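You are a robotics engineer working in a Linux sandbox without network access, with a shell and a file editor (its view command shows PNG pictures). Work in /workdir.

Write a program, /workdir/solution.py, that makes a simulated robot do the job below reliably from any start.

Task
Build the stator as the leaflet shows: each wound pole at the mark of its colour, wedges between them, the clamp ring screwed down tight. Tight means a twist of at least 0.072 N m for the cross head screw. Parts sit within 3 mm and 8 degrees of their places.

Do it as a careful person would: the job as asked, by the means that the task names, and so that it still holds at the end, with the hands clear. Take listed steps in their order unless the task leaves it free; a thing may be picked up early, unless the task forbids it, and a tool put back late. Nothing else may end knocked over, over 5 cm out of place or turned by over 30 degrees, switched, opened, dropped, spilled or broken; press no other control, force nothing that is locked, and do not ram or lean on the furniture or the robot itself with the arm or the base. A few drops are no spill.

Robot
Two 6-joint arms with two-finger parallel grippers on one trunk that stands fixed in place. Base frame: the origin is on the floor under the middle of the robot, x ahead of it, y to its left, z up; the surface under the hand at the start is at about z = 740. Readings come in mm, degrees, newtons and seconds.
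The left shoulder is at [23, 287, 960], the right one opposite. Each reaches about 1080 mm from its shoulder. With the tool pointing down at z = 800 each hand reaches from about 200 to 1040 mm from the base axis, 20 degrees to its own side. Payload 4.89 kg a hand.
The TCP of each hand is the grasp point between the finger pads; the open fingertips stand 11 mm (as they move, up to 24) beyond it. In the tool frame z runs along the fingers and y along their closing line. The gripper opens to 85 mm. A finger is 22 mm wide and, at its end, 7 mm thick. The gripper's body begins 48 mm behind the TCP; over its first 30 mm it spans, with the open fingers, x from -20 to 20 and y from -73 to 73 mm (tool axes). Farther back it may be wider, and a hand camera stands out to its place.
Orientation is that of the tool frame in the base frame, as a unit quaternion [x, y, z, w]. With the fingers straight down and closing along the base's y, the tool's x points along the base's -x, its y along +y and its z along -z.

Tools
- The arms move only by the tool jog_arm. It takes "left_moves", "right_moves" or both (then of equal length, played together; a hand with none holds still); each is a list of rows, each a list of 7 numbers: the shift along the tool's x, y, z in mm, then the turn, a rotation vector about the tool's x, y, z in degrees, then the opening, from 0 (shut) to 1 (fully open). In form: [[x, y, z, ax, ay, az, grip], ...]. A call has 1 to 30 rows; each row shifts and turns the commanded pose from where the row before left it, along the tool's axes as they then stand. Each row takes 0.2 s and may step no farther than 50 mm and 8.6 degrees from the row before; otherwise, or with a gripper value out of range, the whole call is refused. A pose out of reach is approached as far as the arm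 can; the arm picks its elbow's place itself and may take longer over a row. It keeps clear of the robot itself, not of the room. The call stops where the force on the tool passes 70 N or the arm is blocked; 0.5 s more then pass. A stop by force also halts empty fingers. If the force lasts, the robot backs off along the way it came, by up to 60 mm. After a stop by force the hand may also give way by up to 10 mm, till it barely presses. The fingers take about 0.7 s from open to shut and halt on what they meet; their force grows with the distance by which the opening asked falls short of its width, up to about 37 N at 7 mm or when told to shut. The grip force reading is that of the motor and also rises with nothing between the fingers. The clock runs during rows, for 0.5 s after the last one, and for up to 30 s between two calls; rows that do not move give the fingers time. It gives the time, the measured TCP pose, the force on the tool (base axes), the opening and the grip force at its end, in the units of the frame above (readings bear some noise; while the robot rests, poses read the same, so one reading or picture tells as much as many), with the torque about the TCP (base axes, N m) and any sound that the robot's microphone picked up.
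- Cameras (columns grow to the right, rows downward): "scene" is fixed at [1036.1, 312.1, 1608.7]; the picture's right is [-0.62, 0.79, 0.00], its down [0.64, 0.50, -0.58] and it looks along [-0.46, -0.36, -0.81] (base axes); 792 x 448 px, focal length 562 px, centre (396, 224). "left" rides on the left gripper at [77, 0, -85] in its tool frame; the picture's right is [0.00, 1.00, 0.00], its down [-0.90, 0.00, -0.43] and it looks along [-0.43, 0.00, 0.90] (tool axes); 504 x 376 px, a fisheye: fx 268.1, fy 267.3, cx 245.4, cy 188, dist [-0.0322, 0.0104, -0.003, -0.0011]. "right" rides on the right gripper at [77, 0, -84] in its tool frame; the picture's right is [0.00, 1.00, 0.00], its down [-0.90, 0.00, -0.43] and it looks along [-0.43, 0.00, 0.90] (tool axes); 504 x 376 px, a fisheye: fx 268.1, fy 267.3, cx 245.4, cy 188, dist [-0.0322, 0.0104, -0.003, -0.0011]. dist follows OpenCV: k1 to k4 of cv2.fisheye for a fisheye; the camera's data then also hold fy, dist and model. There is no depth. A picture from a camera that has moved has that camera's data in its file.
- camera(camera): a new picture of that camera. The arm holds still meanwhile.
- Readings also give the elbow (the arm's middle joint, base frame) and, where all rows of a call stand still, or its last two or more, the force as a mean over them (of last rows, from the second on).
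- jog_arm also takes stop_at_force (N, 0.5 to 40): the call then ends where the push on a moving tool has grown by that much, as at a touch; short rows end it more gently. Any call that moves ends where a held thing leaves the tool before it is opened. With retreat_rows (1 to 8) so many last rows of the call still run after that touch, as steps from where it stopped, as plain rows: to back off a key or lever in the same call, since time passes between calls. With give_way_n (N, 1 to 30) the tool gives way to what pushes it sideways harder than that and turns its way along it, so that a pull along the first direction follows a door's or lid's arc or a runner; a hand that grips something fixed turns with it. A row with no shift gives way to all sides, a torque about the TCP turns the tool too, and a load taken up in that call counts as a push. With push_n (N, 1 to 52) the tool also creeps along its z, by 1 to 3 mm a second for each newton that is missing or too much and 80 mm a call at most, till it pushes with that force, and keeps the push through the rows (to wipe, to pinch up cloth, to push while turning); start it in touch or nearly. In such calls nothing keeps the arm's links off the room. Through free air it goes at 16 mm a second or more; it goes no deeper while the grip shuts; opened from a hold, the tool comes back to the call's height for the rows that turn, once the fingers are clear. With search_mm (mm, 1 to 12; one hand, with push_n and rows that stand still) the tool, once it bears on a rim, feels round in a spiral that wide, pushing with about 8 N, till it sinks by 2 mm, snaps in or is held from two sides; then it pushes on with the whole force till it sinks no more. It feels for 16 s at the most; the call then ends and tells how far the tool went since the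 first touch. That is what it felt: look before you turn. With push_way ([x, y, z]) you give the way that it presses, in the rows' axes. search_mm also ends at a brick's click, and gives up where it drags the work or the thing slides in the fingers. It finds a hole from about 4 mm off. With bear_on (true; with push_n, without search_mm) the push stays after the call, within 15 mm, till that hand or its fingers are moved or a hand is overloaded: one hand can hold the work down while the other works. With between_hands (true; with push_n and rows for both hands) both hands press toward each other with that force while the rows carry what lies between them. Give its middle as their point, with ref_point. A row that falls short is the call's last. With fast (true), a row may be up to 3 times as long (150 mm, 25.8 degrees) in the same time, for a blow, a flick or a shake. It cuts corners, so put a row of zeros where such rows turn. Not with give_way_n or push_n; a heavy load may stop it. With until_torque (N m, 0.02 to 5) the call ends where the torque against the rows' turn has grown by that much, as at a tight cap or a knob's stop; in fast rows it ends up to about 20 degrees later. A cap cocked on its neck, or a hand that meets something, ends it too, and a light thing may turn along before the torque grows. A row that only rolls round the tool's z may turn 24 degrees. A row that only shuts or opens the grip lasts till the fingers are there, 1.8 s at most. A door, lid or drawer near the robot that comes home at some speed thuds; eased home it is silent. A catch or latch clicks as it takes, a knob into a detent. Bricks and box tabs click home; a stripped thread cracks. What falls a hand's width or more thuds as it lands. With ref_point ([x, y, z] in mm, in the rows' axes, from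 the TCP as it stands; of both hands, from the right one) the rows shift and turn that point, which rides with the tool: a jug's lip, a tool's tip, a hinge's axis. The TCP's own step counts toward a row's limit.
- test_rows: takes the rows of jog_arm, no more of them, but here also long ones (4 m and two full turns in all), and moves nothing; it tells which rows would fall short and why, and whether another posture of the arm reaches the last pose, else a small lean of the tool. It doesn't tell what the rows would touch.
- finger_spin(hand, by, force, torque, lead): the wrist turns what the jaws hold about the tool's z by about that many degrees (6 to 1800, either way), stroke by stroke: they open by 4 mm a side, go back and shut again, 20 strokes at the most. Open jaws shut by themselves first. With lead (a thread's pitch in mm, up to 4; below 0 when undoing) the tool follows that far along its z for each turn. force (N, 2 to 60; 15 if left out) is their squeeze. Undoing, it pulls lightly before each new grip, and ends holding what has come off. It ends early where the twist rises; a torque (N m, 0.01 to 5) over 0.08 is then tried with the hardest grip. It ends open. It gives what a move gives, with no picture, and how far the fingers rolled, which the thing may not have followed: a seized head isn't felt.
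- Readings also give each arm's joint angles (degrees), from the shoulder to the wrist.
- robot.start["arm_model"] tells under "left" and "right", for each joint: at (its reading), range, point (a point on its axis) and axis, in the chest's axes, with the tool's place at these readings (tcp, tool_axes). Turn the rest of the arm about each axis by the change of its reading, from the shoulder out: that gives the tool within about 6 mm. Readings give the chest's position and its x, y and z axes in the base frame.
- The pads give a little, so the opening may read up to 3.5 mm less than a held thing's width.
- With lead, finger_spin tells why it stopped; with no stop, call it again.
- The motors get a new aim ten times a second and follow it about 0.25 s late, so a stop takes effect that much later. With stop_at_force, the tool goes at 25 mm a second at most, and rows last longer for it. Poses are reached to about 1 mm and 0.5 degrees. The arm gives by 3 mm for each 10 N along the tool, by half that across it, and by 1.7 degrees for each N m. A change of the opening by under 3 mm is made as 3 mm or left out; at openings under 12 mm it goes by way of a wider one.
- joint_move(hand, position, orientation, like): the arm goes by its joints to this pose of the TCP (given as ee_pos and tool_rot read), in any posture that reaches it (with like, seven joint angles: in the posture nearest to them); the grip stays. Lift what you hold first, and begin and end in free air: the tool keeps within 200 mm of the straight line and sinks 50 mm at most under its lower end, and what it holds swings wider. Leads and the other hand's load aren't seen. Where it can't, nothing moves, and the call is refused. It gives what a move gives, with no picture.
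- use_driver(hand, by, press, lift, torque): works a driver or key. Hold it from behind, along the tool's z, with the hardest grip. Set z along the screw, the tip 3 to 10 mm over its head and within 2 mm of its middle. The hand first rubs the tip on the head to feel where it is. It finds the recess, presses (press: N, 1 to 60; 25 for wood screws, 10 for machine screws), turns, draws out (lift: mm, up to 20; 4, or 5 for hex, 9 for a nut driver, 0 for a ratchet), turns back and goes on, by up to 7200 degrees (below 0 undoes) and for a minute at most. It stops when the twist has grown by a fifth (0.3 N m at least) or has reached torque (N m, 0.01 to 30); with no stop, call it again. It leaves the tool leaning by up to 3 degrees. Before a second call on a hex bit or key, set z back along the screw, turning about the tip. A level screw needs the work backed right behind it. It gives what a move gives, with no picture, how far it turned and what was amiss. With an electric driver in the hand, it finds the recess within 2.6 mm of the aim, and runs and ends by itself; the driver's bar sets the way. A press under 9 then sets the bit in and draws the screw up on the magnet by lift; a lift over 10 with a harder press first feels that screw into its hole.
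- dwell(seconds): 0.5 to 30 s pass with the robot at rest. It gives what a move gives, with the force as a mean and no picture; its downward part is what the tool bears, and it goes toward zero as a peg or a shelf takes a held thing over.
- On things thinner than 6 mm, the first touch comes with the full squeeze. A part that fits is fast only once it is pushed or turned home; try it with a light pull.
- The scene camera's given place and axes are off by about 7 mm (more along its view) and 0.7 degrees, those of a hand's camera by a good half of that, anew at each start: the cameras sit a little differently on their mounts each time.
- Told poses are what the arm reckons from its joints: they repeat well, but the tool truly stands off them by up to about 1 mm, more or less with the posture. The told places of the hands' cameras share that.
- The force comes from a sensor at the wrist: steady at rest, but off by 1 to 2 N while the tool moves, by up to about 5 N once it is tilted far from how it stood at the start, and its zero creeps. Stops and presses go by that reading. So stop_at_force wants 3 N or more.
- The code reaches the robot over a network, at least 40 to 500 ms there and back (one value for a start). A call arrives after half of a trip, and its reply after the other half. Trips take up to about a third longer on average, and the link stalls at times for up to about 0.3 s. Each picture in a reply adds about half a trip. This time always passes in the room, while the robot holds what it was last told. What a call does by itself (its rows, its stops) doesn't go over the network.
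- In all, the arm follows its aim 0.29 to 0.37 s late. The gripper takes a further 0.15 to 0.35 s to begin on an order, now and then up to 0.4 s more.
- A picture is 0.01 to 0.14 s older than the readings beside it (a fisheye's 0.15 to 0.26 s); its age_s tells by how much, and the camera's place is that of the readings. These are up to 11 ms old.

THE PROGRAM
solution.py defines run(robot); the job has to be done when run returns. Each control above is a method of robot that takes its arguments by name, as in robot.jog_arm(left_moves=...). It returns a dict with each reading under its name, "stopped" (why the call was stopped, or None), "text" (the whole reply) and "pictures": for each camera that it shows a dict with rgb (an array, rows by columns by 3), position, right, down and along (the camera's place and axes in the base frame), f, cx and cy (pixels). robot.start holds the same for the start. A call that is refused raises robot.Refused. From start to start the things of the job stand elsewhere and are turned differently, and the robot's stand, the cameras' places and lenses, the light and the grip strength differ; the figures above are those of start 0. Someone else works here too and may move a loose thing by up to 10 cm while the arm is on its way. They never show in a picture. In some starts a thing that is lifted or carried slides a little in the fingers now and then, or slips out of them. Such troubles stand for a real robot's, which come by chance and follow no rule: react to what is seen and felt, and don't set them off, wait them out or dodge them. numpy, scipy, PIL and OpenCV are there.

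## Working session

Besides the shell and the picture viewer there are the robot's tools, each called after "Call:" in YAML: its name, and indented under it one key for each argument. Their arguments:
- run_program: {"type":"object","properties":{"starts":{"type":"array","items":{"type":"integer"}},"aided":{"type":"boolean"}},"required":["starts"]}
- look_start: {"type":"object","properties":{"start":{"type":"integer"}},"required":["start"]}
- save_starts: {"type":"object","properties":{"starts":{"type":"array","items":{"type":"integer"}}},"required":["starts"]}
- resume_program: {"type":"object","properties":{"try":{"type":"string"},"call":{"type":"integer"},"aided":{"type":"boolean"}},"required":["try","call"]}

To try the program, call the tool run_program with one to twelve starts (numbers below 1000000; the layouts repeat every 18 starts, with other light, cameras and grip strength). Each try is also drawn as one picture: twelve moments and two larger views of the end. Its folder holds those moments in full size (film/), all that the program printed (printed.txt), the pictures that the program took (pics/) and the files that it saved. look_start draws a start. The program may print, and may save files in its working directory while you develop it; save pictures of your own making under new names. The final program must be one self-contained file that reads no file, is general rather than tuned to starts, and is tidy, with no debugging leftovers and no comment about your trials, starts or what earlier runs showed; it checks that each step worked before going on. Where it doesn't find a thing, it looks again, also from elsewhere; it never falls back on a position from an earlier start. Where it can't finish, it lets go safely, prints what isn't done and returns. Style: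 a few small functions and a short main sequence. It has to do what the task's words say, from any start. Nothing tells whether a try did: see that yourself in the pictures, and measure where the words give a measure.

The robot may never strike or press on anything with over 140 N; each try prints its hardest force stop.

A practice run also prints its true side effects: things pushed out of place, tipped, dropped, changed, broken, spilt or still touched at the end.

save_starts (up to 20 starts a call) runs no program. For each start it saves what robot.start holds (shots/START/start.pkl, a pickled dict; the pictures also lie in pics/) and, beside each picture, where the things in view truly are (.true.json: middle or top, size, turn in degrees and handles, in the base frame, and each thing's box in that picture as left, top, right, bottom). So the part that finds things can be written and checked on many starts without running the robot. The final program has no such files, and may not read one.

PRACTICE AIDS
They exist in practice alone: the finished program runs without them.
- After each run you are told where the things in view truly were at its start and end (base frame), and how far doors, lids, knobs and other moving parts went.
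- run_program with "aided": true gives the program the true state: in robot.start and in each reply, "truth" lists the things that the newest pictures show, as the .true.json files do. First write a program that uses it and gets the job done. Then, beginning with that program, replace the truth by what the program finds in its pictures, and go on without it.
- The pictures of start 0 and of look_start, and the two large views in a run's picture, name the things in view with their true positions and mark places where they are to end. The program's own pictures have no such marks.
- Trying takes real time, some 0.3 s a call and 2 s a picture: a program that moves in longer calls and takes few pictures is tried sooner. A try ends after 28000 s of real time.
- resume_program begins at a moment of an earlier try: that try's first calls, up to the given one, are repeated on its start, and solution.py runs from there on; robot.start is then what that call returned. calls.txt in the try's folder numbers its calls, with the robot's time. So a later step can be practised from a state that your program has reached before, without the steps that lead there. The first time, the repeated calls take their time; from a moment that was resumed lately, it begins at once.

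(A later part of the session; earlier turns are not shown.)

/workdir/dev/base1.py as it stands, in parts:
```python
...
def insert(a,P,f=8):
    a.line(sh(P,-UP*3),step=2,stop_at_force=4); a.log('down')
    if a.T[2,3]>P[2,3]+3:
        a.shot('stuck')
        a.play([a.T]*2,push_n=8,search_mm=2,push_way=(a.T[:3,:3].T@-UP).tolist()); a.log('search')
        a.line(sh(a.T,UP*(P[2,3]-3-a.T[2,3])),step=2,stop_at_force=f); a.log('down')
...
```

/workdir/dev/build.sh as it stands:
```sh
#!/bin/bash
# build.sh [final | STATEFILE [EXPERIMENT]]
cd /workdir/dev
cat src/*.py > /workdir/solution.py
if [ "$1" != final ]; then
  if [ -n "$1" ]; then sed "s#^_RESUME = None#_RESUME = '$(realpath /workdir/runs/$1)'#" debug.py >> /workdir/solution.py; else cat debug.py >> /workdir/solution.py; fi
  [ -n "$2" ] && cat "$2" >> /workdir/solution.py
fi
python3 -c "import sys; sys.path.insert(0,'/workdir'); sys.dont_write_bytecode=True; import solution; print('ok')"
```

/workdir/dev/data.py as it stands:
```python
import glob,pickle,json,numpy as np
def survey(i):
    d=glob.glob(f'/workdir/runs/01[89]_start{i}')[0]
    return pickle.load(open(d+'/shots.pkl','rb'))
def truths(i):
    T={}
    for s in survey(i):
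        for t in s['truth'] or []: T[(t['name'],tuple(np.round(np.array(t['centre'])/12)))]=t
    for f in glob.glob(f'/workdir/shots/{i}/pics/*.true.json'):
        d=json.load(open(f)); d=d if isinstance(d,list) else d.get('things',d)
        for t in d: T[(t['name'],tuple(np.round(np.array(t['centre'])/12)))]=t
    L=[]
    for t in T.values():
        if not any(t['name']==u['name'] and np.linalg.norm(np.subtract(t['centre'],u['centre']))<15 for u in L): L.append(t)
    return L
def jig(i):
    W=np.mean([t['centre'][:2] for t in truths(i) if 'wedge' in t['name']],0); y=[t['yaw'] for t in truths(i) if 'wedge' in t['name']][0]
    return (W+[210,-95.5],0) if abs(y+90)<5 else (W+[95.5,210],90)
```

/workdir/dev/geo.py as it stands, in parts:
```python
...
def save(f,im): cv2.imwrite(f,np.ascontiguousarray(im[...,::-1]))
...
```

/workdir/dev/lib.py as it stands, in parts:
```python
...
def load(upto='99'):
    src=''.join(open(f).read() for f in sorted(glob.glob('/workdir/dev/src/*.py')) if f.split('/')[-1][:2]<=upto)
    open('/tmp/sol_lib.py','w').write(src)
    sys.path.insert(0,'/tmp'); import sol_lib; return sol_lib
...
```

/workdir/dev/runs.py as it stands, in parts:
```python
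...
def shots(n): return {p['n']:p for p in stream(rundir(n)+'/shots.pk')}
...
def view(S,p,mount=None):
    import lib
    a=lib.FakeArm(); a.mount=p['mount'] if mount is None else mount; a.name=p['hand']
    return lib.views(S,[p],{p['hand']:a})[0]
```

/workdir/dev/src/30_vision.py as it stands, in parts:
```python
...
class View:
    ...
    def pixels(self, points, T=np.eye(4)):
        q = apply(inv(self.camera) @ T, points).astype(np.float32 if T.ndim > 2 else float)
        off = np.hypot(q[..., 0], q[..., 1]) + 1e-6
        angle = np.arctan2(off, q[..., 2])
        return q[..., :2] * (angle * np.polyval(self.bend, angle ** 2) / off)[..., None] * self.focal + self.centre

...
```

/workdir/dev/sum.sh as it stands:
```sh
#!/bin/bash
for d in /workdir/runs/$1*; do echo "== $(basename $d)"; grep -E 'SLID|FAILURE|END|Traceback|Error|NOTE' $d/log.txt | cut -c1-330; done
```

```bash
cd /workdir; cat dev/debug.py; cat /tmp/e6.py; ls runs | tail -20; df -h /workdir | tail -1
```

```text
# ================================================================== DEBUG
import pickle as _pk, sys as _sys, os as _os, traceback as _tb
_D = dict(shots=0, calls=0, t=0, truth=None)
def _r(x, n=1): return np.round(np.asarray(x, float), n).tolist()
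def _who(depth=2):
    f = _sys._getframe(depth); names = []
    while f and len(names) < 2:
        n = f.f_code.co_name
        if not n.startswith(('_', '<')) and n not in ('play', 'line'): names.append(n)
        f = f.f_back
    return '/'.join(names[::-1])
def _log(*a):
    with open('log.txt', 'a') as f: print(f"[{_D['calls']} {_D['t']:.0f}s]", *a, file=f)
def _watch(r, n):
    arm = _D.get('arms', {}).get(n); T = pose(r[n + '_ee_pos']); T[:3, :3] = Rotation.from_quat(r[n + '_tool_rot']).as_matrix()
    if arm is None or arm.thing is None or not r.get('truth') or arm.opening: _D['held'] = None; return
    k = arm.thing.kind; L = [t for t in r['truth'] if k.name.split()[-1] in t['name'] and k.name.split()[0] in t['name']]
    h = _D.get('held'); c = apply(arm.held, (k.shape.points.min(0) + k.shape.points.max(0)) / 2) if h is None else h[0]
    if not L: return
    t = min(L, key=lambda t: norm(apply(inv(T), t['centre']) - c)); d = apply(inv(T), t['centre']) - c
    if h is None:
        if norm(d) < 25: _D['held'] = (c + d, t['tilt'])
    elif k is not DRIVER and (2.5 < norm(d) < 25 or r[n + '_gripper_width'] < 3):
        _log('SLID', k.name, _who(3), 'tool', _r(d), 'base', _r(T[:3, :3] @ d), 'tilt', h[1], '->', t['tilt'], 'at', t['centre'], 'w', r[n + '_gripper_width']); _D['held'] = (c + d, t['tilt'])
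_ainit = Arm.__init__
def _ainit2(s, robot, name): _ainit(s, robot, name); _D.setdefault('arms', {})[name] = s
Arm.__init__ = _ainit2
_see = see_held
def see_held(arm):
    old = arm.held; v = _see(arm); d = step_between(old, arm.held)
    if arm.thing.kind is DRIVER: _log('TIP', _r(place(arm.held)), 'axis', _r(step_between(inv(GRIP), arm.held)[3:5]), 'pad', _r(apply(inv(arm.held), (0, 0, 6))))
    elif abs(d[2]) > 2 or norm(d[3:]) > 2.5: _log('NOTE seen slid', arm.thing.kind.name, _r(d))
    return v
_turn = turn_screw
def turn_screw(arm, head, stroke, careful):
    a = tip_of(arm); r = _turn(arm, head, stroke, careful)
    t = min([t for t in _D['truth'] or [] if 'screw' in t['name']], key=lambda t: gap(t['centre'], head), default=None)
    _log('STROKE', 'tip', _r(a - head), '->', _r(tip_of(arm) - head), 'held' if r else '', t and gap(t['centre'], head) < 9 and (t['yaw'], t['foot_top_z'], _r(np.array(t['centre'][:2]) - head[:2])))
    return r
class _Robot:
    def __init__(s, robot): s.robot = robot; s.start = robot.start; s.Refused = robot.Refused
    def __getattr__(s, name):
        def call(**kw):
            r = getattr(s.robot, name)(**kw); _D['calls'] += 1; _D['t'] = r.get('time', _D['t'])
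            if r.get('truth'): _D['truth'] = r['truth']
            if name != 'camera':
                n = 'left' if 'left_moves' in kw else 'right'; rows = kw.get(n + '_moves', [])
                opts = {k: v for k, v in kw.items() if k in ('push_n', 'search_mm', 'stop_at_force', 'until_torque')}
                extra = {k: v for k, v in r.items() if not k.startswith(('left', 'right', 'chest', 'text', 'time', 'truth', 'pictures', 'stopped', 'arm_model', 'stops so'))}
                with open('moves.pk', 'ab') as f: _pk.dump(dict(who=_who(), name=name, kw=kw, call=_D['calls'], r={k: v for k, v in r.items() if k not in ('pictures', 'arm_model')}), f)
                _watch(r, n)
                _log('  mv', _who(), n[0], len(rows), opts or '', r[n + '_ee_pos'], 'F', r[n + '_contact_force'], 'Mz', r[n + '_torque'][2], 'w', r[n + '_gripper_width'], (r['stopped'] or '')[:110], extra or '')
            else: _D['pic'] = r['pictures'][kw['camera']]
            return r
        return call
_look = Arm.look
def _look2(self):
    v = _look(self); v.n = _D['shots']; _D['shots'] += 1
    p = dict(_D['pic']); p.update(tag=_who(), hand=self.name, T=self.pose, width=self.width, truth=_D['truth'], mount=self.mount, n=v.n, call=_D['calls'])
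    with open('shots.pk', 'ab') as f: _pk.dump(p, f)
    return v
Arm.look = _look2
_fit = fit
def _true_near(T, shape):
    c = apply(T, (shape.points.min(0) + shape.points.max(0)) / 2)
    L = [t for t in _D['truth'] or [] if norm(np.array(t['centre']) - c) < 22]
    t = min(L, key=lambda t: norm(np.array(t['centre']) - c), default=None)
    return '' if t is None else f"| true {t['name'][:9]} d{_r(np.array(t['centre']) - c)} yaw {t['yaw']} tilt {t['tilt']} z {t['foot_top_z']}"
def fit(shape, T, views, spans, pivot=None, grain=1.0):
    R, s = _fit(shape, T, views, spans, pivot, grain); who = _who()
    if 'calibrate' not in who:
        P = pose(place(T)) if pivot is None else pivot
        d = step_between(np.eye(4), inv(P) @ R @ inv(T) @ P); s0 = rating([v.scorer(shape, T) for v in views], T[None])[0]
        name = next((k.name for k in (*PARTS, JIG, DRIVER, LEAFLET, STAND) if k.shape is shape), 'driver' if shape is DRIVER_MARKS else '')
        if 'locate' not in who or s > 0.3 or spans[0] < 20: _log('FIT', who, name, 'pic', [v.n for v in views], f'{s0:.2f}->{s:.2f}', 'd', _r(d), 'at', _r(place(R)), round(float(np.degrees(np.arctan2(R[1, 0], R[0, 0])))), _true_near(R, shape) if 'sightings' not in who else '')
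        if 'sightings' not in who:
          with open('fits.pk', 'ab') as f: _pk.dump(dict(who=who, name=name, pics=[v.n for v in views], T=T, R=R, s=s, s0=s0, spans=spans, pivot=pivot, edges=shape.edges, spots=shape.spots, boxes=shape.boxes, mount=views[0].arm.mount), f)
    return R, s
_calibrate = calibrate
def calibrate(views, jig):
    jig = _calibrate(views, jig)
    _log('CAL', _r(place(jig)), _r(np.degrees(np.arctan2(jig[1, 0], jig[0, 0])), 2), {a.name: _r(step_between(np.eye(4), a.mount), 2) for a in {v.arm for v in views}})
    return jig
_choose = choose_plan
def choose_plan(bench, thing, seats):
    p = _choose(bench, thing, seats)
    _log('PLAN', thing.kind.name, _r(place(thing.pose), 0), p and (p.arm.name, p.grasp.cost, _r(place(p.goal), 0), _r(p.arm.posture(thing.pose @ p.grasp.before)[0], 0)))
    return p
_finit = Failure.__init__
def _finit2(s, *a): _finit(s, *a); _log('FAILURE', *a)
Failure.__init__ = _finit2
_KINDS = {k.name: k for k in (*PARTS, JIG, DRIVER, LEAFLET, STAND)}
def _checkpoint(bench, tag):
    st = dict(jig=bench.jig, fixed=[(t.kind.name, t.pose) for t in bench.fixed], loose=[(t.kind.name, t.pose) for t in bench.loose], layers={0: bench.chart.layer(0)},
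              arms=[(a.mount, a.opening) for a in bench.arms], surveys=bench.surveys, D={k: _D[k] for k in ('calls', 'shots')})
    _pk.dump(st, open(f"state{_D['calls']}.pkl", 'wb')); _log('STATE', tag)
_bring = bring
def bring(bench, seats, kind):
    _checkpoint(bench, kind.name); return _bring(bench, seats, kind)
_press = press_home
def press_home(arm, thing):
    _press(arm, thing); c = thing.kind.shape.middle(thing.pose)
    t = min([t for t in _D['truth'] or [] if thing.kind.name.split()[-1] in t['name']], key=lambda t: norm(t['centre'] - c), default=None)
    _log('SEAT', thing.kind.name, t and norm(t['centre'] - c) < 20 and (_r(t['centre'] - c), t['tilt'], t['foot_top_z']))
_tighten = tighten_screws
def tighten_screws(bench):
    _checkpoint(bench, 'driver')
    if not _os.path.exists('/workdir/dev/NODRIVER'): return _tighten(bench)
_RESUME = None
if _RESUME:
    def _explore(bench):
        st = _pk.load(open(_RESUME, 'rb')); bench.jig = st['jig']; bench.surveys = st['surveys']; _D.update(st['D'])
        bench.fixed, bench.loose = ([Thing(_KINDS[n], T) for n, T in st[k]] for k in ('fixed', 'loose'))
        bench.driver = [t for t in bench.fixed if t.kind is DRIVER][0]; bench.chart = Chart([]); bench.chart.layers = st['layers']
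        if not any(t.kind is STAND for t in bench.fixed): bench.fixed.append(Thing(STAND, moved(bench.driver.pose, -6 * UP)))
        bench.stand = [t for t in bench.fixed if t.kind is STAND][0]
        for a, (m, o) in zip(bench.arms, st['arms']): a.mount, a.opening = m, o
    Bench.explore = _explore
    _install = install
    def install(bench, kind, seats):
        _install(bench, kind, [s for s in seats if not any(t.kind is kind and norm(place(t.pose) - place(bench.jig @ s[0])) < 5 for t in bench.fixed)])
_run = run
def run(robot):
    try: _run(_Robot(robot))
    except Exception: _log(_tb.format_exc()); raise
    import resource; _log('END', resource.getrusage(0).ru_maxrss // 1024, 'MB')
import sys,glob,re; sys.path.insert(0,'/workdir/dev')
import numpy as np,collections
res=collections.defaultdict(list)
for d in sorted(sum([glob.glob('/workdir/runs/'+p+'*') for p in sys.argv[1:]],[])):
    kind=None; seq=[]; goal=None
    for l in open(d+'/log.txt'):
        if 'STATE' in l: kind=l.split()[-1]; seq=[]
        m=re.search(r'PLAN .*\(\'(\w+)\', ([\d.]+), \[([\d., -]+)\]',l)
        if m: goal=np.array(eval(m.group(3))); cost=m.group(2)
        m=re.search(r'mv (lower/jog|set_in/lower) . \d+ \{.*?\} \[([\d., -]+)\]',l)
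        if m and seq is not None and 'w 0.0' not in l: seq.append(np.array(eval(m.group(2))))
        if ('release' in l or 'FAILURE' in l) and seq and kind!='driver':
            if goal is not None and goal[2]>745: res[kind].append((d[-11:],cost,seq,'FAIL' in l))
            seq=[]
for k,v in res.items():
    print(k,len(v),sorted(collections.Counter(len(s[2]) for s in v).items()))
    for d,c,s,f in v:
        if len(s)>2: print('   ',d,'cost',c,'FAIL' if f else '',' '.join(f'({x[0]-s[0][0]:.1f},{x[1]-s[0][1]:.1f},{x[2]:.0f})' for x in s))
027_start0
027_start10
027_start11
027_start12
027_start13
027_start14
027_start15
027_start3
027_start6
027_start7
027_start8
027_start9
028_start13
028_start14
028_start15
028_start2
028_start6
028_start9
029_start2
030_start14
/dev/vda        252G  6.0G   76G   8% /
```

```bash
cd /workdir; rm -f dev/NODRIVER; dev/build.sh
```

```text
ok
```

Call:
run_program:
  starts: [1018,1019,1020,1021,1022,1023]
  aided: true

```text
start 1018: the program ran to its end; ended at 1893 s after 872 calls; force stops 0; side effects: none; picture: runs/031_start1018/film.png
truly, at the start (base frame, mm): insulating disc middle [822.0, -206.0, 749.0], turned -178.0 degrees; red wound pole middle [695.0, 35.0, 768.0], turned -104.0 degrees; yellow wound pole middle [861.0, -85.0, 768.0], turned -84.0 degrees; blue wound pole middle [839.0, 47.0, 768.0], turned 175.0 degrees; red wound pole middle [791.0, -20.0, 768.0], turned 137.0 degrees; yellow wound pole middle [892.0, 24.0, 768.0], turned -99.0 degrees; blue wound pole middle [988.0, 36.0, 768.0], turned -122.0 degrees; slot wedge middle [500.0, 5.0, 771.0], turned -90.0 degrees; slot wedge middle [450.0, 5.0, 771.0], turned -90.0 degrees; slot wedge middle [400.0, 5.0, 771.0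], turned -90.0 degrees; slot wedge middle [500.0, -45.0, 771.0], turned -90.0 degrees; slot wedge middle [450.0, -45.0, 771.0], turned -90.0 degrees; slot wedge middle [400.0, -45.0, 771.0], turned -90.0 degrees; clamp ring middle [460.0, -191.0, 745.0], turned -119.0 degrees; cross head screw middle [506.0, 75.0, 753.0], turned 180.0 degrees; cross head screw middle [470.0, 75.0, 753.0], turned 180.0 degrees
truly, at the end (base frame, mm): insulating disc middle [659.0, -115.0, 757.0], turned -178.0 degrees; red wound pole middle [618.0, -115.0, 778.0], turned 180.0 degrees; yellow wound pole middle [681.0, -78.0, 778.0], turned 60.0 degrees; blue wound pole middle [639.0, -79.0, 778.0], turned 120.0 degrees; red wound pole middle [702.0, -115.0, 778.0], turned 0.0 degrees; yellow wound pole middle [639.0, -151.0, 778.0], turned -121.0 degrees; blue wound pole middle [681.0, -151.0, 778.0], turned -60.0 degrees; slot wedge middle [622.0, -137.0, 777.0], turned -150.0 degrees; slot wedge middle [622.0, -92.0, 777.0], turned 150.0 degrees; slot wedge middle [699.0, -94.0, 777.0], turned 31.0 degrees; slot wedge middle [660.0, -159.0, 777.0], turned -90.0 degrees; slot wedge middle [698.0, -137.0, 777.0], turned -28.0 degrees; slot wedge middle [660.0, -70.0, 777.0], turned 90.0 degrees; clamp ring middle [667.0, -110.0, 793.0], turned -60.0 degrees; cross head screw middle [660.0, -191.0, 789.0], turned 48.0 degrees
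The stator is built and its screws are tight.

start 1019: the program ran to its end; ended at 1716 s after 1013 calls; force stops 0; side effects: none; picture: runs/031_start1019/film.png
truly, at the start (base frame, mm): insulating disc middle [986.0, 197.0, 749.0], turned 180.0 degrees; red wound pole middle [839.0, 154.0, 768.0], turned -122.0 degrees; yellow wound pole middle [855.0, 221.0, 768.0], turned 10.0 degrees; blue wound pole middle [841.0, 343.0, 768.0], turned 6.0 degrees; red wound pole middle [671.0, 86.0, 768.0], turned 49.0 degrees; yellow wound pole middle [782.0, 230.0, 768.0], turned 24.0 degrees; blue wound pole middle [711.0, 179.0, 768.0], turned -26.0 degrees; slot wedge middle [744.0, -150.0, 771.0], turned 0.0 degrees; slot wedge middle [744.0, -200.0, 771.0], turned 0.0 degrees; slot wedge middle [744.0, -250.0, 771.0], turned 0.0 degrees; slot wedge middle [794.0, -150.0, 771.0], turned 0.0 degrees; slot wedge middle [794.0, -200.0, 771.0], turned 0.0 degrees; slot wedge middle [794.0, -250.0, 771.0], turned 0.0 degrees; clamp ring middle [939.0, -198.0, 745.0], turned -30.0 degrees; cross head screw middle [675.0, -144.0, 753.0], turned -90.0 degrees; cross head screw middle [675.0, -180.0, 753.0], turned -90.0 degrees
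truly, at the end (base frame, mm): insulating disc middle [865.0, 10.0, 757.0], turned 179.0 degrees; red wound pole middle [865.0, 52.0, 778.0], turned 89.0 degrees; yellow wound pole middle [828.0, 31.0, 778.0], turned 150.0 degrees; blue wound pole middle [901.0, 31.0, 778.0], turned 30.0 degrees; red wound pole middle [865.0, -33.0, 778.0], turned -89.0 degrees; yellow wound pole middle [902.0, -11.0, 778.0], turned -29.0 degrees; blue wound pole middle [829.0, -11.0, 778.0], turned -149.0 degrees; slot wedge middle [843.0, 48.0, 777.0], turned 119.0 degrees; slot wedge middle [887.0, 49.0, 777.0], turned 60.0 degrees; slot wedge middle [910.0, 9.0, 777.0], turned 0.0 degrees; slot wedge middle [843.0, -29.0, 777.0], turned -119.0 degrees; slot wedge middle [821.0, 10.0, 777.0], turned -180.0 degrees; slot wedge middle [887.0, -28.0, 777.0], turned -63.0 degrees; clamp ring middle [874.0, 10.0, 793.0], turned -90.0 degrees; cross head screw middle [941.0, 10.0, 789.0], turned -94.0 degrees; cross head screw middle [827.0, 75.0, 789.0], turned -105.0 degrees
The stator is built and its screws are tight.

start 1020: the program ran to its end; ended at 1883 s after 1077 calls; force stops 0; side effects: none; picture: runs/031_start1020/film.png
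truly, at the start (base frame, mm): insulating disc middle [852.0, -176.0, 749.0], turned 178.0 degrees; red wound pole middle [706.0, 62.0, 768.0], turned -77.0 degrees; yellow wound pole middle [871.0, -57.0, 768.0], turned -102.0 degrees; blue wound pole middle [816.0, -76.0, 768.0], turned -84.0 degrees; red wound pole middle [758.0, 17.0, 768.0], turned -94.0 degrees; yellow wound pole middle [866.0, 16.0, 768.0], turned -64.0 degrees; blue wound pole middle [964.0, -121.0, 768.0], turned -88.0 degrees; slot wedge middle [500.0, 6.0, 771.0], turned -90.0 degrees; slot wedge middle [450.0, 6.0, 771.0], turned -90.0 degrees; slot wedge middle [400.0, 6.0, 771.0], turned -90.0 degrees; slot wedge middle [500.0, -44.0, 771.0], turned -90.0 degrees; slot wedge middle [450.0, -44.0, 771.0], turned -90.0 degrees; slot wedge middle [400.0, -44.0, 771.0], turned -90.0 degrees; clamp ring middle [436.0, -205.0, 745.0], turned -109.0 degrees; cross head screw middle [506.0, 75.0, 753.0], turned -180.0 degrees; cross head screw middle [470.0, 75.0, 753.0], turned -180.0 degrees
truly, at the end (base frame, mm): insulating disc middle [660.0, -114.0, 757.0], turned 178.0 degrees; red wound pole middle [618.0, -115.0, 778.0], turned 180.0 degrees; yellow wound pole middle [639.0, -152.0, 778.0], turned -120.0 degrees; blue wound pole middle [682.0, -151.0, 778.0], turned -60.0 degrees; red wound pole middle [702.0, -115.0, 778.0], turned 1.0 degrees; yellow wound pole middle [681.0, -78.0, 778.0], turned 60.0 degrees; blue wound pole middle [639.0, -78.0, 778.0], turned 121.0 degrees; slot wedge middle [623.0, -137.0, 777.0], turned -150.0 degrees; slot wedge middle [698.0, -93.0, 777.0], turned 30.0 degrees; slot wedge middle [622.0, -93.0, 777.0], turned 151.0 degrees; slot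 wedge middle [660.0, -158.0, 777.0], turned -90.0 degrees; slot wedge middle [698.0, -137.0, 777.0], turned -30.0 degrees; slot wedge middle [661.0, -70.0, 777.0], turned 90.0 degrees; clamp ring middle [668.0, -110.0, 793.0], turned -60.0 degrees
Looking again: the clamp ring is not where it was.
The stator is built and its screws are tight.

start 1021: the program ran to its end; ended at 1550 s after 902 calls; force stops 0; side effects: none; picture: runs/031_start1021/film.png
truly, at the start (base frame, mm): insulating disc middle [837.0, -196.0, 749.0], turned -156.0 degrees; red wound pole middle [701.0, 44.0, 768.0], turned -85.0 degrees; yellow wound pole middle [810.0, -72.0, 768.0], turned -97.0 degrees; blue wound pole middle [941.0, -73.0, 768.0], turned -70.0 degrees; red wound pole middle [693.0, 98.0, 768.0], turned -78.0 degrees; yellow wound pole middle [885.0, -78.0, 768.0], turned -79.0 degrees; blue wound pole middle [861.0, -7.0, 768.0], turned -130.0 degrees; slot wedge middle [500.0, 5.0, 771.0], turned -90.0 degrees; slot wedge middle [450.0, 5.0, 771.0], turned -90.0 degrees; slot wedge middle [400.0, 5.0, 771.0], turned -90.0 degrees; slot wedge middle [500.0, -45.0, 771.0], turned -90.0 degrees; slot wedge middle [450.0, -45.0, 771.0], turned -90.0 degrees; slot wedge middle [400.0, -45.0, 771.0], turned -90.0 degrees; clamp ring middle [456.0, -197.0, 745.0], turned -110.0 degrees; cross head screw middle [506.0, 75.0, 753.0], turned 180.0 degrees; cross head screw middle [470.0, 75.0, 753.0], turned 180.0 degrees
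truly, at the end (base frame, mm): insulating disc middle [660.0, -114.0, 757.0], turned -156.0 degrees; red wound pole middle [618.0, -115.0, 778.0], turned 180.0 degrees; yellow wound pole middle [639.0, -151.0, 778.0], turned -120.0 degrees; blue wound pole middle [682.0, -152.0, 778.0], turned -60.0 degrees; red wound pole middle [703.0, -115.0, 778.0], turned 0.0 degrees; yellow wound pole middle [682.0, -78.0, 778.0], turned 60.0 degrees; blue wound pole middle [638.0, -78.0, 778.0], turned 120.0 degrees; slot wedge middle [622.0, -93.0, 777.0], turned 150.0 degrees; slot wedge middle [622.0, -138.0, 777.0], turned -151.0 degrees; slot wedge middle [698.0, -93.0, 777.0], turned 29.0 degrees; slot wedge middle [660.0, -159.0, 777.0], turned -89.0 degrees; slot wedge middle [698.0, -137.0, 777.0], turned -30.0 degrees; slot wedge middle [661.0, -72.0, 777.0], turned 90.0 degrees; clamp ring middle [668.0, -111.0, 793.0], turned -60.0 degrees; cross head screw middle [660.0, -191.0, 789.0], turned 90.0 degrees; cross head screw middle [594.0, -77.0, 789.0], turned 70.0 degrees
The stator is built and its screws are tight.

start 1022: the program ran to its end; ended at 1643 s after 878 calls; force stops 0; side effects: none; picture: runs/031_start1022/film.png
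truly, at the start (base frame, mm): insulating disc middle [905.0, -214.0, 749.0], turned 87.0 degrees; red wound pole middle [792.0, -36.0, 768.0], turned -102.0 degrees; yellow wound pole middle [854.0, 13.0, 768.0], turned -101.0 degrees; blue wound pole middle [1051.0, -140.0, 768.0], turned -76.0 degrees; red wound pole middle [741.0, 55.0, 768.0], turned -94.0 degrees; yellow wound pole middle [861.0, -77.0, 768.0], turned -119.0 degrees; blue wound pole middle [995.0, 29.0, 768.0], turned -112.0 degrees; slot wedge middle [550.0, -45.0, 771.0], turned -90.0 degrees; slot wedge middle [500.0, -45.0, 771.0], turned -90.0 degrees; slot wedge middle [450.0, -45.0, 771.0], turned -90.0 degrees; slot wedge middle [550.0, -95.0, 771.0], turned -90.0 degrees; slot wedge middle [500.0, -95.0, 771.0], turned -90.0 degrees; slot wedge middle [450.0, -95.0, 771.0], turned -90.0 degrees; clamp ring middle [502.0, -243.0, 745.0], turned -128.0 degrees; cross head screw middle [556.0, 25.0, 753.0], turned 180.0 degrees; cross head screw middle [520.0, 25.0, 753.0], turned 180.0 degrees
truly, at the end (base frame, mm): insulating disc middle [710.0, -164.0, 757.0], turned 87.0 degrees; red wound pole middle [667.0, -165.0, 778.0], turned -180.0 degrees; yellow wound pole middle [731.0, -129.0, 778.0], turned 60.0 degrees; blue wound pole middle [689.0, -129.0, 778.0], turned 120.0 degrees; red wound pole middle [752.0, -165.0, 778.0], turned 0.0 degrees; yellow wound pole middle [689.0, -202.0, 778.0], turned -120.0 degrees; blue wound pole middle [731.0, -202.0, 778.0], turned -60.0 degrees; slot wedge middle [671.0, -187.0, 777.0], turned -150.0 degrees; slot wedge middle [748.0, -188.0, 777.0], turned -30.0 degrees; slot wedge middle [748.0, -143.0, 777.0], turned 28.0 degrees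; slot wedge middle [710.0, -209.0, 777.0], turned -89.0 degrees; slot wedge middle [672.0, -143.0, 777.0], turned 150.0 degrees; slot wedge middle [710.0, -121.0, 777.0], turned 89.0 degrees; clamp ring middle [710.0, -174.0, 793.0], turned -180.0 degrees; cross head screw middle [710.0, -241.0, 789.0], turned 60.0 degrees; cross head screw middle [644.0, -127.0, 789.0], turned 70.0 degrees
The stator is built and its screws are tight.

start 1023: the program ran to its end; ended at 1219 s after 712 calls; force stops 0; side effects: none; picture: runs/031_start1023/film.png
truly, at the start (base frame, mm): insulating disc middle [833.0, -225.0, 749.0], turned 164.0 degrees; red wound pole middle [817.0, -115.0, 768.0], turned -18.0 degrees; yellow wound pole middle [873.0, -123.0, 768.0], turned -105.0 degrees; blue wound pole middle [949.0, -128.0, 768.0], turned -137.0 degrees; red wound pole middle [806.0, -33.0, 768.0], turned -67.0 degrees; yellow wound pole middle [844.0, 37.0, 768.0], turned -20.0 degrees; blue wound pole middle [994.0, -58.0, 768.0], turned -92.0 degrees; slot wedge middle [500.0, -44.0, 771.0], turned -90.0 degrees; slot wedge middle [450.0, -44.0, 771.0], turned -90.0 degrees; slot wedge middle [400.0, -44.0, 771.0], turned -90.0 degrees; slot wedge middle [500.0, -94.0, 771.0], turned -90.0 degrees; slot wedge middle [450.0, -94.0, 771.0], turned -90.0 degrees; slot wedge middle [400.0, -94.0, 771.0], turned -90.0 degrees; clamp ring middle [452.0, -231.0, 745.0], turned -161.0 degrees; cross head screw middle [506.0, 25.0, 753.0], turned -180.0 degrees; cross head screw middle [470.0, 25.0, 753.0], turned -180.0 degrees
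truly, at the end (base frame, mm): insulating disc middle [660.0, -165.0, 757.0], turned 164.0 degrees; red wound pole middle [702.0, -165.0, 778.0], turned 0.0 degrees; yellow wound pole middle [639.0, -201.0, 778.0], turned -120.0 degrees; blue wound pole middle [681.0, -201.0, 778.0], turned -60.0 degrees; red wound pole middle [619.0, -165.0, 778.0], turned 179.0 degrees; yellow wound pole middle [682.0, -128.0, 778.0], turned 60.0 degrees; blue wound pole middle [639.0, -128.0, 778.0], turned 120.0 degrees; slot wedge middle [698.0, -187.0, 777.0], turned -30.0 degrees; slot wedge middle [622.0, -187.0, 777.0], turned -150.0 degrees; slot wedge middle [698.0, -143.0, 777.0], turned 30.0 degrees; slot wedge middle [621.0, -143.0, 777.0], turned 151.0 degrees; slot wedge middle [660.0, -209.0, 777.0], turned -88.0 degrees; slot wedge middle [660.0, -121.0, 777.0], turned 91.0 degrees; clamp ring middle [661.0, -174.0, 793.0], turned -180.0 degrees
Looking again: the screw slipped out of the fingers.
Looking again: the screw is not where it was.
Looking again: a screw was not found.
Looking again: a screw was not found.
Looking again: the screw is not where it was.
Looking again: a screw was not found.
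Looking again: a screw was not found.
Looking again: a screw was not found.
Looking again: the screw is not where it was.
Looking again: a screw was not found.
Looking again: a screw was not found.
Looking again: a screw was not found.
Looking again: a screw was not found.
Looking again: a screw was not found.
Looking again: a screw was not found.
Looking again: the screw is not where it was.
Looking again: a screw was not found.
Looking again: the screw is not where it was.
Stopped, as too many tries failed. Not done: screw (1 to put in), screw (3 to tighten).
```

```bash
cd /workdir; dev/sum.sh 031; python3 /tmp/e6.py 031
```

```text
== 031_start1018
[179 402s] NOTE seen slid blue pole [0.8, -4.4, 0.8, -4.5, 0.0, -0.0]
[872 1892s] END 318 MB
== 031_start1019
[51 114s] NOTE seen slid disc [-2.7, -0.7, 2.3, -0.1, -0.2, 0.0]
[1013 1716s] END 278 MB
== 031_start1020
[351 622s] FAILURE the clamp ring is not where it was
[1077 1883s] END 322 MB
== 031_start1021
[902 1550s] END 321 MB
== 031_start1022
[48 114s] NOTE seen slid disc [1.2, -0.4, 2.1, 0.5, 0.3, 0.0]
[182 360s] NOTE seen slid blue pole [-0.2, 6.7, 1.3, 6.6, 0.0, 0.0]
[878 1643s] END 276 MB
== 031_start1023
[220 412s] SLID wedge travel/jog tool [0.0, 0.8, 2.7] base [-0.0, 0.8, -2.7] tilt 0 -> 0 at [661.0, -209.0, 844.0] w 14.0
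[339 594s] SLID wedge lower/jog tool [-0.6, -0.4, 2.8] base [0.6, -0.4, -2.8] tilt 1 -> 0 at [661.0, -121.0, 793.0] w 14.0
[423 710s] SLID screw travel/jog tool [52.5, 48.6, 79.3] base [-63.9, 33.8, -78.6] tilt 1 -> 0 at [540.0, -1.0, 749.0] w 0.0
[423 710s] FAILURE the screw slipped out of the fingers
[443 743s] FAILURE the screw is not where it was
[460 772s] FAILURE a screw was not found
[474 797s] FAILURE a screw was not found
[492 830s] FAILURE the screw is not where it was
[509 859s] FAILURE a screw was not found
[523 884s] FAILURE a screw was not found
[537 907s] FAILURE a screw was not found
[555 940s] FAILURE the screw is not where it was
[572 968s] FAILURE a screw was not found
[586 993s] FAILURE a screw was not found
[600 1019s] FAILURE a screw was not found
[614 1044s] FAILURE a screw was not found
[628 1066s] FAILURE a screw was not found
[642 1092s] FAILURE a screw was not found
[660 1127s] FAILURE the screw is not where it was
[677 1154s] FAILURE a screw was not found
[695 1189s] FAILURE the screw is not where it was
[712 1219s] FAILURE too many tries failed
[712 1219s] END 324 MB
disc 6 [(1, 2), (2, 4)]
pole 36 [(1, 36)]
wedge 36 [(1, 32), (2, 4)]
ring 6 [(1, 6)]
screw 17 [(1, 16), (4, 1)]
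    1_start1019 cost 0.0  (0.0,0.0,832) (-0.5,0.2,832) (0.8,1.3,832) (-1.9,0.3,823)
```

View /workdir/runs/031_start1023/film.png

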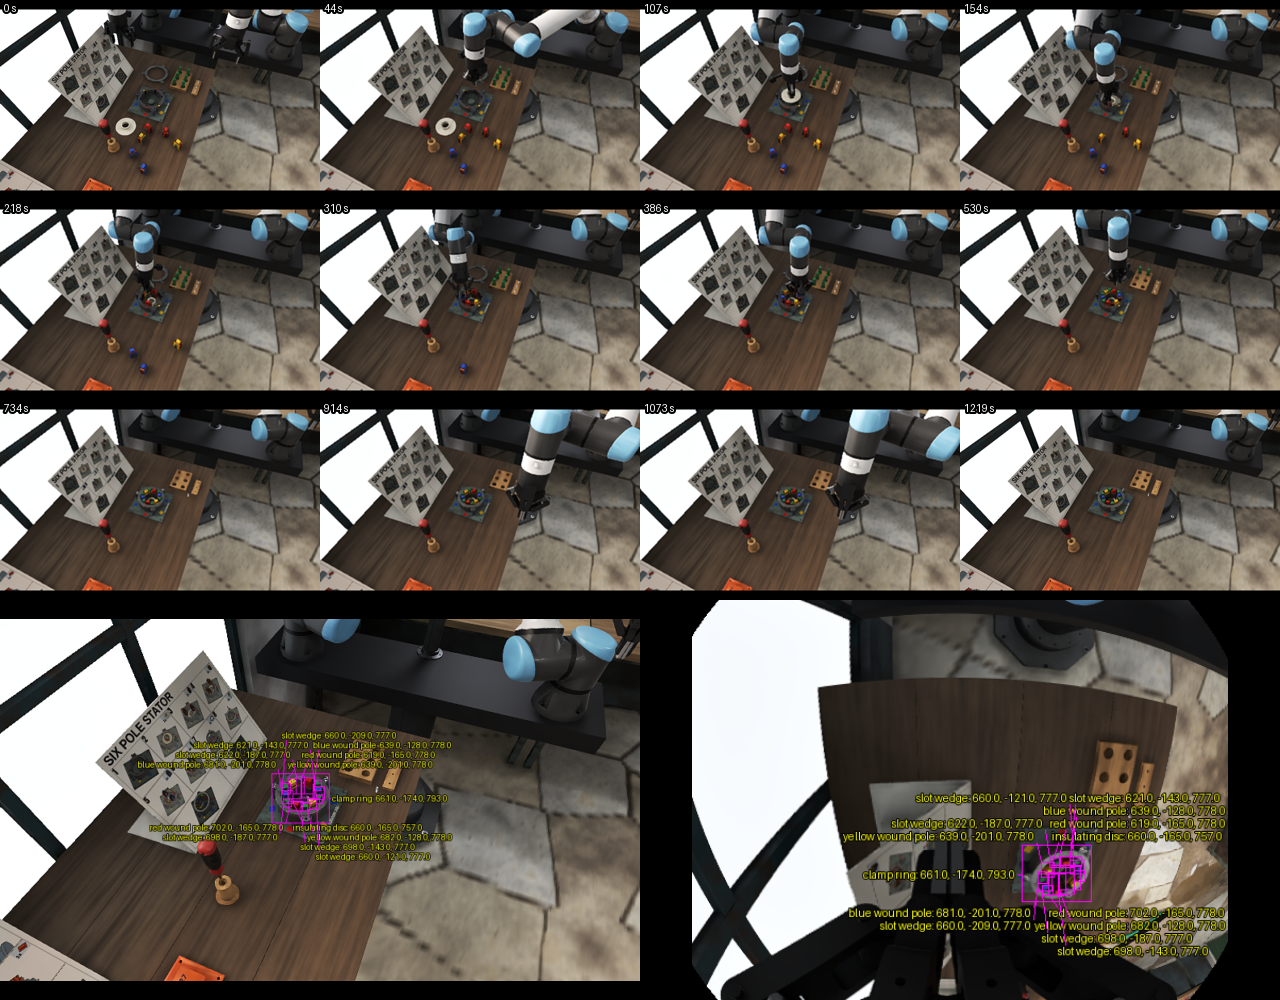

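```bash
cd /workdir; ls runs | sed 's/_.*//' | uniq -c | tr '\n' ' '; echo; for d in runs/0*; do [ -f $d/log.txt ] && grep -H -B1 "slipped out" $d/log.txt | cut -c1-260 | sed 's/runs\///; s/\/log.txt//' ; done | grep -v '^--'
```

```text
      1 002       1 003       1 004       1 005       1 006       1 007       1 008       1 009       1 010       1 011       1 012       1 013       1 014       1 015       1 016       1 017      12 018       6 019       1 020       2 021       1 022       1 023       1 024       1 025       2 026      12 027       6 028       1 029       1 030       6 031 
027_start13-[62 116s]   mv set_in/travel r 13  [674.3, -18.2, 890.3] F [-0.6, 0.0, -0.1] Mz 0.0 w 0.0 stopped in row 5 (right hand): the held thing left the tool; the commanded pose is now the measured one 
027_start13:[62 116s] FAILURE the red pole slipped out of the fingers
027_start14-[80 171s]   mv bring/take r 3  [741.4, 56.9, 835.7] F [0.0, 0.3, -0.4] Mz -0.02 w 0.0 stopped in row 3 (right hand): the held thing left the tool; the commanded pose is now the measured one 
027_start14:[80 171s] FAILURE the red pole slipped out of the fingers
027_start14-[129 288s]   mv set_in/travel r 2  [895.0, -158.9, 890.6] F [0.2, 0.1, -0.1] Mz -0.02 w 0.0 stopped in row 2 (right hand): the held thing left the tool; the commanded pose is now the measured one 
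027_start14:[129 288s] FAILURE the yellow pole slipped out of the fingers
027_start9-[107 218s]   mv bring/take l 3  [844.5, 42.3, 837.3] F [-0.9, -0.6, 0.1] Mz 0.02 w 0.0 stopped in row 3 (left hand): the held thing left the tool; the commanded pose is now the measured one 
027_start9:[107 218s] FAILURE the red pole slipped out of the fingers
028_start13-[276 508s]   mv travel/jog r 10  [620.6, 92.0, 840.1] F [-1.9, -5.1, -0.1] Mz 0.45 w 0.0 stopped in row 10 (right hand): the held thing left the tool; the commanded pose is now the measured one 
028_start13:[276 508s] FAILURE the blue pole slipped out of the fingers
028_start14-[84 198s]   mv take/jog r 3  [792.7, -33.8, 835.7] F [0.0, 0.4, -0.7] Mz 0.0 w 0.0 stopped in row 3 (right hand): the held thing left the tool; the commanded pose is now the measured one 
028_start14:[84 198s] FAILURE the red pole slipped out of the fingers
028_start14-[208 484s]   mv travel/jog r 11  [882.3, -227.5, 840.3] F [-1.7, 2.0, 1.4] Mz -0.23 w 0.0 stopped in row 4 (right hand): the held thing left the tool; the commanded pose is now the measured one 
028_start14:[208 484s] FAILURE the blue pole slipped out of the fingers
028_start6-[203 478s]   mv travel/jog r 20  [779.5, 117.1, 892.3] F [-0.6, -0.1, -0.4] Mz 0.01 w 0.0 stopped in row 7 (right hand): the held thing left the tool; the commanded pose is now the measured one 
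028_start6:[203 478s] FAILURE the blue pole slipped out of the fingers
028_start9-[247 486s]   mv travel/jog r 18  [824.1, 22.4, 893.2] F [-0.2, -0.2, -0.1] Mz 0.03 w 0.0 stopped in row 8 (right hand): the held thing left the tool; the commanded pose is now the measured one 
028_start9:[247 486s] FAILURE the blue pole slipped out of the fingers
031_start1023-[423 710s]   mv travel/jog r 8  [603.1, -35.2, 857.3] F [-0.4, 0.6, 0.0] Mz 0.01 w 0.0 stopped in row 5 (right hand): the held thing left the tool; the commanded pose is now the measured one 
031_start1023:[423 710s] FAILURE the screw slipped out of the fingers
```

```bash
cd /workdir; awk '/^\[41[5-9] |^\[42[0-9] |^\[43[0-9] |^\[44[0-3] /' runs/031_start1023/log.txt | cut -c1-240; cat dev/pics.py; cat dev/runs.py; cat dev/lib.py
```

```text
[415 701s]   mv travel/jog r 5  [468.4, 24.0, 857.0] F [1.2, 0.3, -0.3] Mz -0.01 w 20.8  
[416 702s]   mv travel/jog r 1  [469.0, 24.5, 832.1] F [0.6, 0.4, 0.6] Mz 0.01 w 20.8  
[417 702s] FIT approach/locate screw pic [48] 0.39->0.45 d [0.5, 0.3, 0.0, 0.0, 0.0, 0.0] at [469.5, 24.6, 744.0] 0 | true cross hea d[0.5, 0.4, -0.1] yaw -180.0 tilt 0 z [744.0, 762.0]
[417 702s] PLAN screw [469.0, 25.0, 744.0] ('right', 0.0, [725.0, -127.0, 785.0], [35.0, 490.0, 782.0, -0.0, -0.0, -5.0])
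[418 703s]   mv take/jog r 1  [470.0, 24.7, 806.5] F [-0.3, 0.6, 0.2] Mz 0.0 w 20.8  
[419 705s]   mv take/jog r 9 {'stop_at_force': 5} [469.2, 24.9, 782.7] F [0.1, 0.5, 0.0] Mz 0.0 w 20.8  
[420 706s]   mv fingers/jog r 1  [469.2, 24.8, 782.7] F [0.0, 0.5, -0.2] Mz -0.01 w 8.8  
[421 708s]   mv take/jog r 3  [469.0, 24.6, 807.7] F [0.3, 0.6, -0.9] Mz -0.03 w 8.8  
[422 709s]   mv travel/jog r 2  [469.1, 24.9, 857.8] F [0.1, 0.8, -0.5] Mz -0.01 w 8.8  
[423 710s] SLID screw travel/jog tool [52.5, 48.6, 79.3] base [-63.9, 33.8, -78.6] tilt 1 -> 0 at [540.0, -1.0, 749.0] w 0.0
[423 710s]   mv travel/jog r 8  [603.1, -35.2, 857.3] F [-0.4, 0.6, 0.0] Mz 0.01 w 0.0 stopped in row 5 (right hand): the held thing left the tool; the commanded pose is now the measured one 
[423 710s] FAILURE the screw slipped out of the fingers
[424 711s]   mv travel/jog r 2  [603.0, -35.0, 929.6] F [0.8, 0.7, -0.5] Mz 0.0 w 0.0  
[425 715s]   mv travel/jog r 16  [350.3, -400.3, 1150.4] F [0.2, 0.6, -0.5] Mz 0.0 w 0.0  
[426 719s]   mv travel/jog l 14  [799.6, 238.6, 1080.3] F [1.4, 3.1, -0.3] Mz -0.17 w 0.0  
[428 720s]   mv travel/jog l 4  [650.1, 241.2, 1078.7] F [0.3, 0.6, -0.6] Mz -0.04 w 0.0  
[430 723s]   mv travel/jog l 6  [430.3, 240.4, 1080.9] F [0.4, 1.0, -0.2] Mz -0.02 w 0.0  
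[432 725s]   mv travel/jog l 6  [351.1, 400.1, 1149.6] F [0.0, 0.2, -1.0] Mz -0.02 w 0.0  
[433 728s]   mv travel/jog r 14  [801.1, -242.0, 1078.2] F [0.4, 1.0, -1.4] Mz -0.04 w 0.0  
[435 730s]   mv travel/jog r 4  [649.9, -240.6, 1080.5] F [0.5, 0.9, -0.1] Mz -0.01 w 0.0  
[437 732s]   mv travel/jog r 6  [429.8, -240.1, 1080.1] F [0.5, 0.7, 0.0] Mz 0.0 w 0.0  
[439 734s]   mv travel/jog r 6  [350.4, -399.9, 1150.8] F [0.1, 0.5, -0.4] Mz -0.02 w 0.0  
[439 734s] FIT sightings/locate screw pic [51, 54] 0.07->0.14 d [6.2, 6.5, 0.0, 0.0, 0.0, 0.0] at [448.2, 50.5, 744.0] 0 
[439 734s] FIT sightings/locate screw pic [50, 51] -0.01->0.02 d [5.6, 8.2, 0.0, 0.0, 0.0, 0.0] at [463.6, 52.2, 744.0] 0 
[439 734s] FIT sightings/locate screw pic [50, 51] 0.01->0.02 d [-7.1, -0.9, 0.0, 0.0, 0.0, 0.0] at [470.9, 43.1, 744.0] 0 
[439 734s] FIT sightings/locate screw pic [51, 54] 0.07->0.17 d [-7.9, -2.1, 0.0, 0.0, 0.0, 0.0] at [418.1, 41.9, 744.0] 0 
[439 734s] FIT sightings/locate screw pic [50, 51] 0.00->0.01 d [-7.7, -1.5, 0.0, 0.0, 0.0, 0.0] at [486.3, 42.5, 744.0] 0 
[439 734s] FIT sightings/locate screw pic [54, 51] 0.18->0.22 d [-1.3, -1.2, 0.0, 0.0, 0.0, 0.0] at [368.7, -69.2, 744.0] 0 
[439 734s] FIT sightings/locate driver pic [52, 50] 0.30->0.44 d [-4.0, 4.5, 0.0, 0.0, 0.0, 0.0] at [950.0, -227.5, 746.0] 0 
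[439 734s] STATE screw
[439 734s] PLAN screw [369.0, -69.0, 744.0] ('right', 0.0, [725.0, -127.0, 785.0], [32.0, 348.0, 782.0, -0.0, 0.0, 28.0])
[439 734s] PLAN screw [369.0, -69.0, 744.0] ('right', 0.0, [725.0, -127.0, 785.0], [32.0, 348.0, 782.0, -0.0, 0.0, 28.0])
[440 738s]   mv fingers/jog r 1  [350.5, -399.7, 1150.8] F [-0.1, 0.6, -0.2] Mz -0.02 w 20.8  
[441 742s]   mv travel/jog r 12  [368.7, -69.0, 931.3] F [0.5, 0.3, -0.3] Mz 0.0 w 20.8  
[442 743s]   mv travel/jog r 3  [368.9, -69.1, 832.6] F [0.4, 0.8, -0.4] Mz -0.01 w 20.8  
[443 743s] FIT approach/locate screw pic [55] 0.14->0.19 d [0.0, 11.0, 0.0, 0.0, 0.0, 0.0] at [368.7, -58.2, 744.0] 0 
[443 743s] FAILURE the screw is not where it was
import sys; sys.path.insert(0,'/workdir/dev')
import runs, numpy as np
from PIL import Image
# pics.py RUN scale cols n...
S=runs.shots(sys.argv[1]); sc=float(sys.argv[2]); cols=int(sys.argv[3])
ims=[Image.fromarray(S[int(n)]['rgb']) for n in sys.argv[4:]]
ims=[i.resize((int(i.width*sc),int(i.height*sc)),Image.LANCZOS) for i in ims]
w,h=ims[0].size; W=Image.new('RGB',(w*cols,h*((len(ims)+cols-1)//cols)))
for n,i in enumerate(ims): W.paste(i,((n%cols)*w,(n//cols)*h))
W.save('/tmp/m.png')
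import pickle,glob
def stream(path):
    out=[]
    with open(path,'rb') as f:
        while True:
            try: out.append(pickle.load(f))
            except EOFError: return out
def rundir(n): return sorted(glob.glob(f'/workdir/runs/{n}*'))[0]
def shots(n): return {p['n']:p for p in stream(rundir(n)+'/shots.pk')}
def fits(n): return stream(rundir(n)+'/fits.pk')
def view(S,p,mount=None):
    import lib
    a=lib.FakeArm(); a.mount=p['mount'] if mount is None else mount; a.name=p['hand']
    return lib.views(S,[p],{p['hand']:a})[0]
import glob,sys,types,time
sys.path.insert(0,'/workdir/dev')
from data import survey,truths,jig as truejig
from geo import save,tile
def load(upto='99'):
    src=''.join(open(f).read() for f in sorted(glob.glob('/workdir/dev/src/*.py')) if f.split('/')[-1][:2]<=upto)
    open('/tmp/sol_lib.py','w').write(src)
    sys.path.insert(0,'/tmp'); import sol_lib; return sol_lib
class FakeArm:
    def __init__(s):
        import numpy as np; s.mount=np.eye(4)
def views(S,shots,arms=None):
    arms=arms or {'left':FakeArm(),'right':FakeArm()}; out=[]
    for p in shots:
        if 'T' not in p:
            import numpy as np
            R=np.array([p['right'],p['down'],p['along']]).T@np.array([[0,1,0],[-.903,0,-.43],[-.43,0,.903]]); T=np.eye(4); T[:3,:3]=R; T[:3,3]=p['position']-R@[77,0,-84.5]; p['T']=T; p['width']=85
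        a=arms[p['hand']]; a.pose=p['T']; a.width=p['width']; v=S.View(p,a); v.rgb=p['rgb']; v.p=p; out.append(v)
    return out
def overlay(S,v,shape,T,half=40,sc=4,text=''):
    import numpy as np,cv2
    rate=v.scorer(shape,T); cl={n:c.cell_contents for n,c in zip(rate.__code__.co_freevars,rate.__closure__)}
    c=v.pixels(shape.edges[:,:3].mean(0),T); c=np.round(c)
    M=np.array([[sc,0,-(c[0]-half)*sc],[0,sc,-(c[1]-half)*sc]],float)
    im=cv2.warpAffine(v.rgb,M,(2*half*sc,2*half*sc),flags=cv2.INTER_CUBIC)
    im=np.clip(im*(100/np.median(v.rgb[:200])),0,255).astype(np.uint8)
    for u in v.pixels(cl['edges'][:,:3],T): cv2.circle(im,tuple(np.round(M@[*u,1]).astype(int).tolist()),1,(0,255,255),-1)
    cv2.putText(im,text,(3,14),0,0.5,(255,255,255)); return im

class FakeRobot:
    def __init__(s):
        s.start={'left_ee_pos':[350,400,1150],'right_ee_pos':[350,-400,1150],'left_tool_rot':[0,1,0,0],'right_tool_rot':[0,1,0,0],'left_gripper_width':0,'right_gripper_width':0}
def setpose(a,T,w=None):
    from scipy.spatial.transform import Rotation
    a.reading=dict(a.reading); a.reading[a.name+'_ee_pos']=T[:3,3].tolist(); a.reading[a.name+'_tool_rot']=Rotation.from_matrix(T[:3,:3]).as_quat().tolist()
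    if w is not None: a.reading[a.name+'_gripper_width']=w
def bviews(S,bench,shots):
    out=[]
    for p in shots:
        a=[a for a in bench.arms if a.name==p['hand']][0]; keep=a.reading; setpose(a,p['T'],p['width']); v=S.View(p,a); v.rgb=p['rgb']; v.p=p; out.append(v); a.reading=keep
    return out
def yawof(T):
    import numpy as np; return round(float(np.degrees(np.arctan2(T[1,0],T[0,0]))),1)
```

```bash
cd /workdir; python3 - <<'E'
import sys; sys.path.insert(0,'dev')
import runs, numpy as np
from PIL import Image
S=runs.shots('031_start1023')
ims=[]
import lib
L=lib.load()
for n in (49,50,51,52,53,54):
    p=S[n]; v=runs.view(L,p); c=v.pixels(np.array([540,-1,749.]))
    print(n,c,[ (t['centre'],t['tilt'],t['foot_top_z']) for t in p['truth'] or [] if 'screw' in t['name']])
    im=Image.fromarray(p['rgb']).crop((int(c[0])-40,int(c[1])-40,int(c[0])+40,int(c[1])+40)).resize((400,400),Image.BICUBIC); ims.append(im)
W=Image.new('RGB',(1200,800))
for i,im in enumerate(ims): W.paste(im,(i%3*400,i//3*400))
W.save('/tmp/m.png')
E
for d in runs/027* runs/028*; do grep -H -A0 "SLID.*w 0.0" $d/log.txt | cut -c1-220; done
```

```text
49 [ 84.1153264  -70.42195311] [([660.0, -241.0, 794.0], 0, [785.0, 803.0]), ([540.0, -1.0, 749.0], 0, [740.0, 758.0])]
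50 [97.02784273 60.43199415] [([660.0, -241.0, 794.0], 0, [785.0, 803.0]), ([540.0, -1.0, 749.0], 0, [740.0, 758.0])]
51 [112.83318701 179.98486582] [([660.0, -241.0, 794.0], 0, [785.0, 803.0]), ([540.0, -1.0, 749.0], 0, [740.0, 758.0])]
52 [409.44944533 -66.05753324] [([660.0, -241.0, 794.0], 0, [785.0, 803.0]), ([540.0, -1.0, 749.0], 0, [740.0, 758.0])]
53 [387.64284494  62.44405435] [([540.0, -1.0, 749.0], 0, [740.0, 758.0])]
54 [372.06330593 185.13078906] []
runs/027_start13/log.txt:[62 116s] SLID red pole set_in/travel tool [-2.5, -29.4, 80.2] base [12.3, 27.0, -80.1] tilt 0 -> 0 at [687.0, 7.0, 768.0] w 0.0
runs/027_start14/log.txt:[129 288s] SLID yellow pole set_in/travel tool [1.6, -0.6, 80.6] base [-1.4, -0.2, -80.6] tilt 0 -> 0 at [893.0, -161.0, 768.0] w 0.0
runs/028_start13/log.txt:[276 508s] SLID blue pole travel/jog tool [-6.5, -61.5, 63.6] base [78.6, -27.0, -31.0] tilt 1 -> 0 at [719.0, 73.0, 768.0] w 0.0
runs/028_start14/log.txt:[208 484s] SLID blue pole travel/jog tool [29.5, 29.0, 30.4] base [12.7, 27.2, -41.6] tilt 0 -> 90 at [911.0, -205.0, 757.0] w 0.0
runs/028_start6/log.txt:[203 478s] SLID blue pole travel/jog tool [65.9, 32.8, 87.1] base [-64.7, -14.7, -92.8] tilt 2 -> 90 at [712.0, 101.0, 756.0] w 0.0
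runs/028_start9/log.txt:[247 486s] SLID blue pole travel/jog tool [54.1, 16.9, 87.5] base [-47.5, -1.3, -92.8] tilt 0 -> 90 at [773.0, 19.0, 756.0] w 0.0
```

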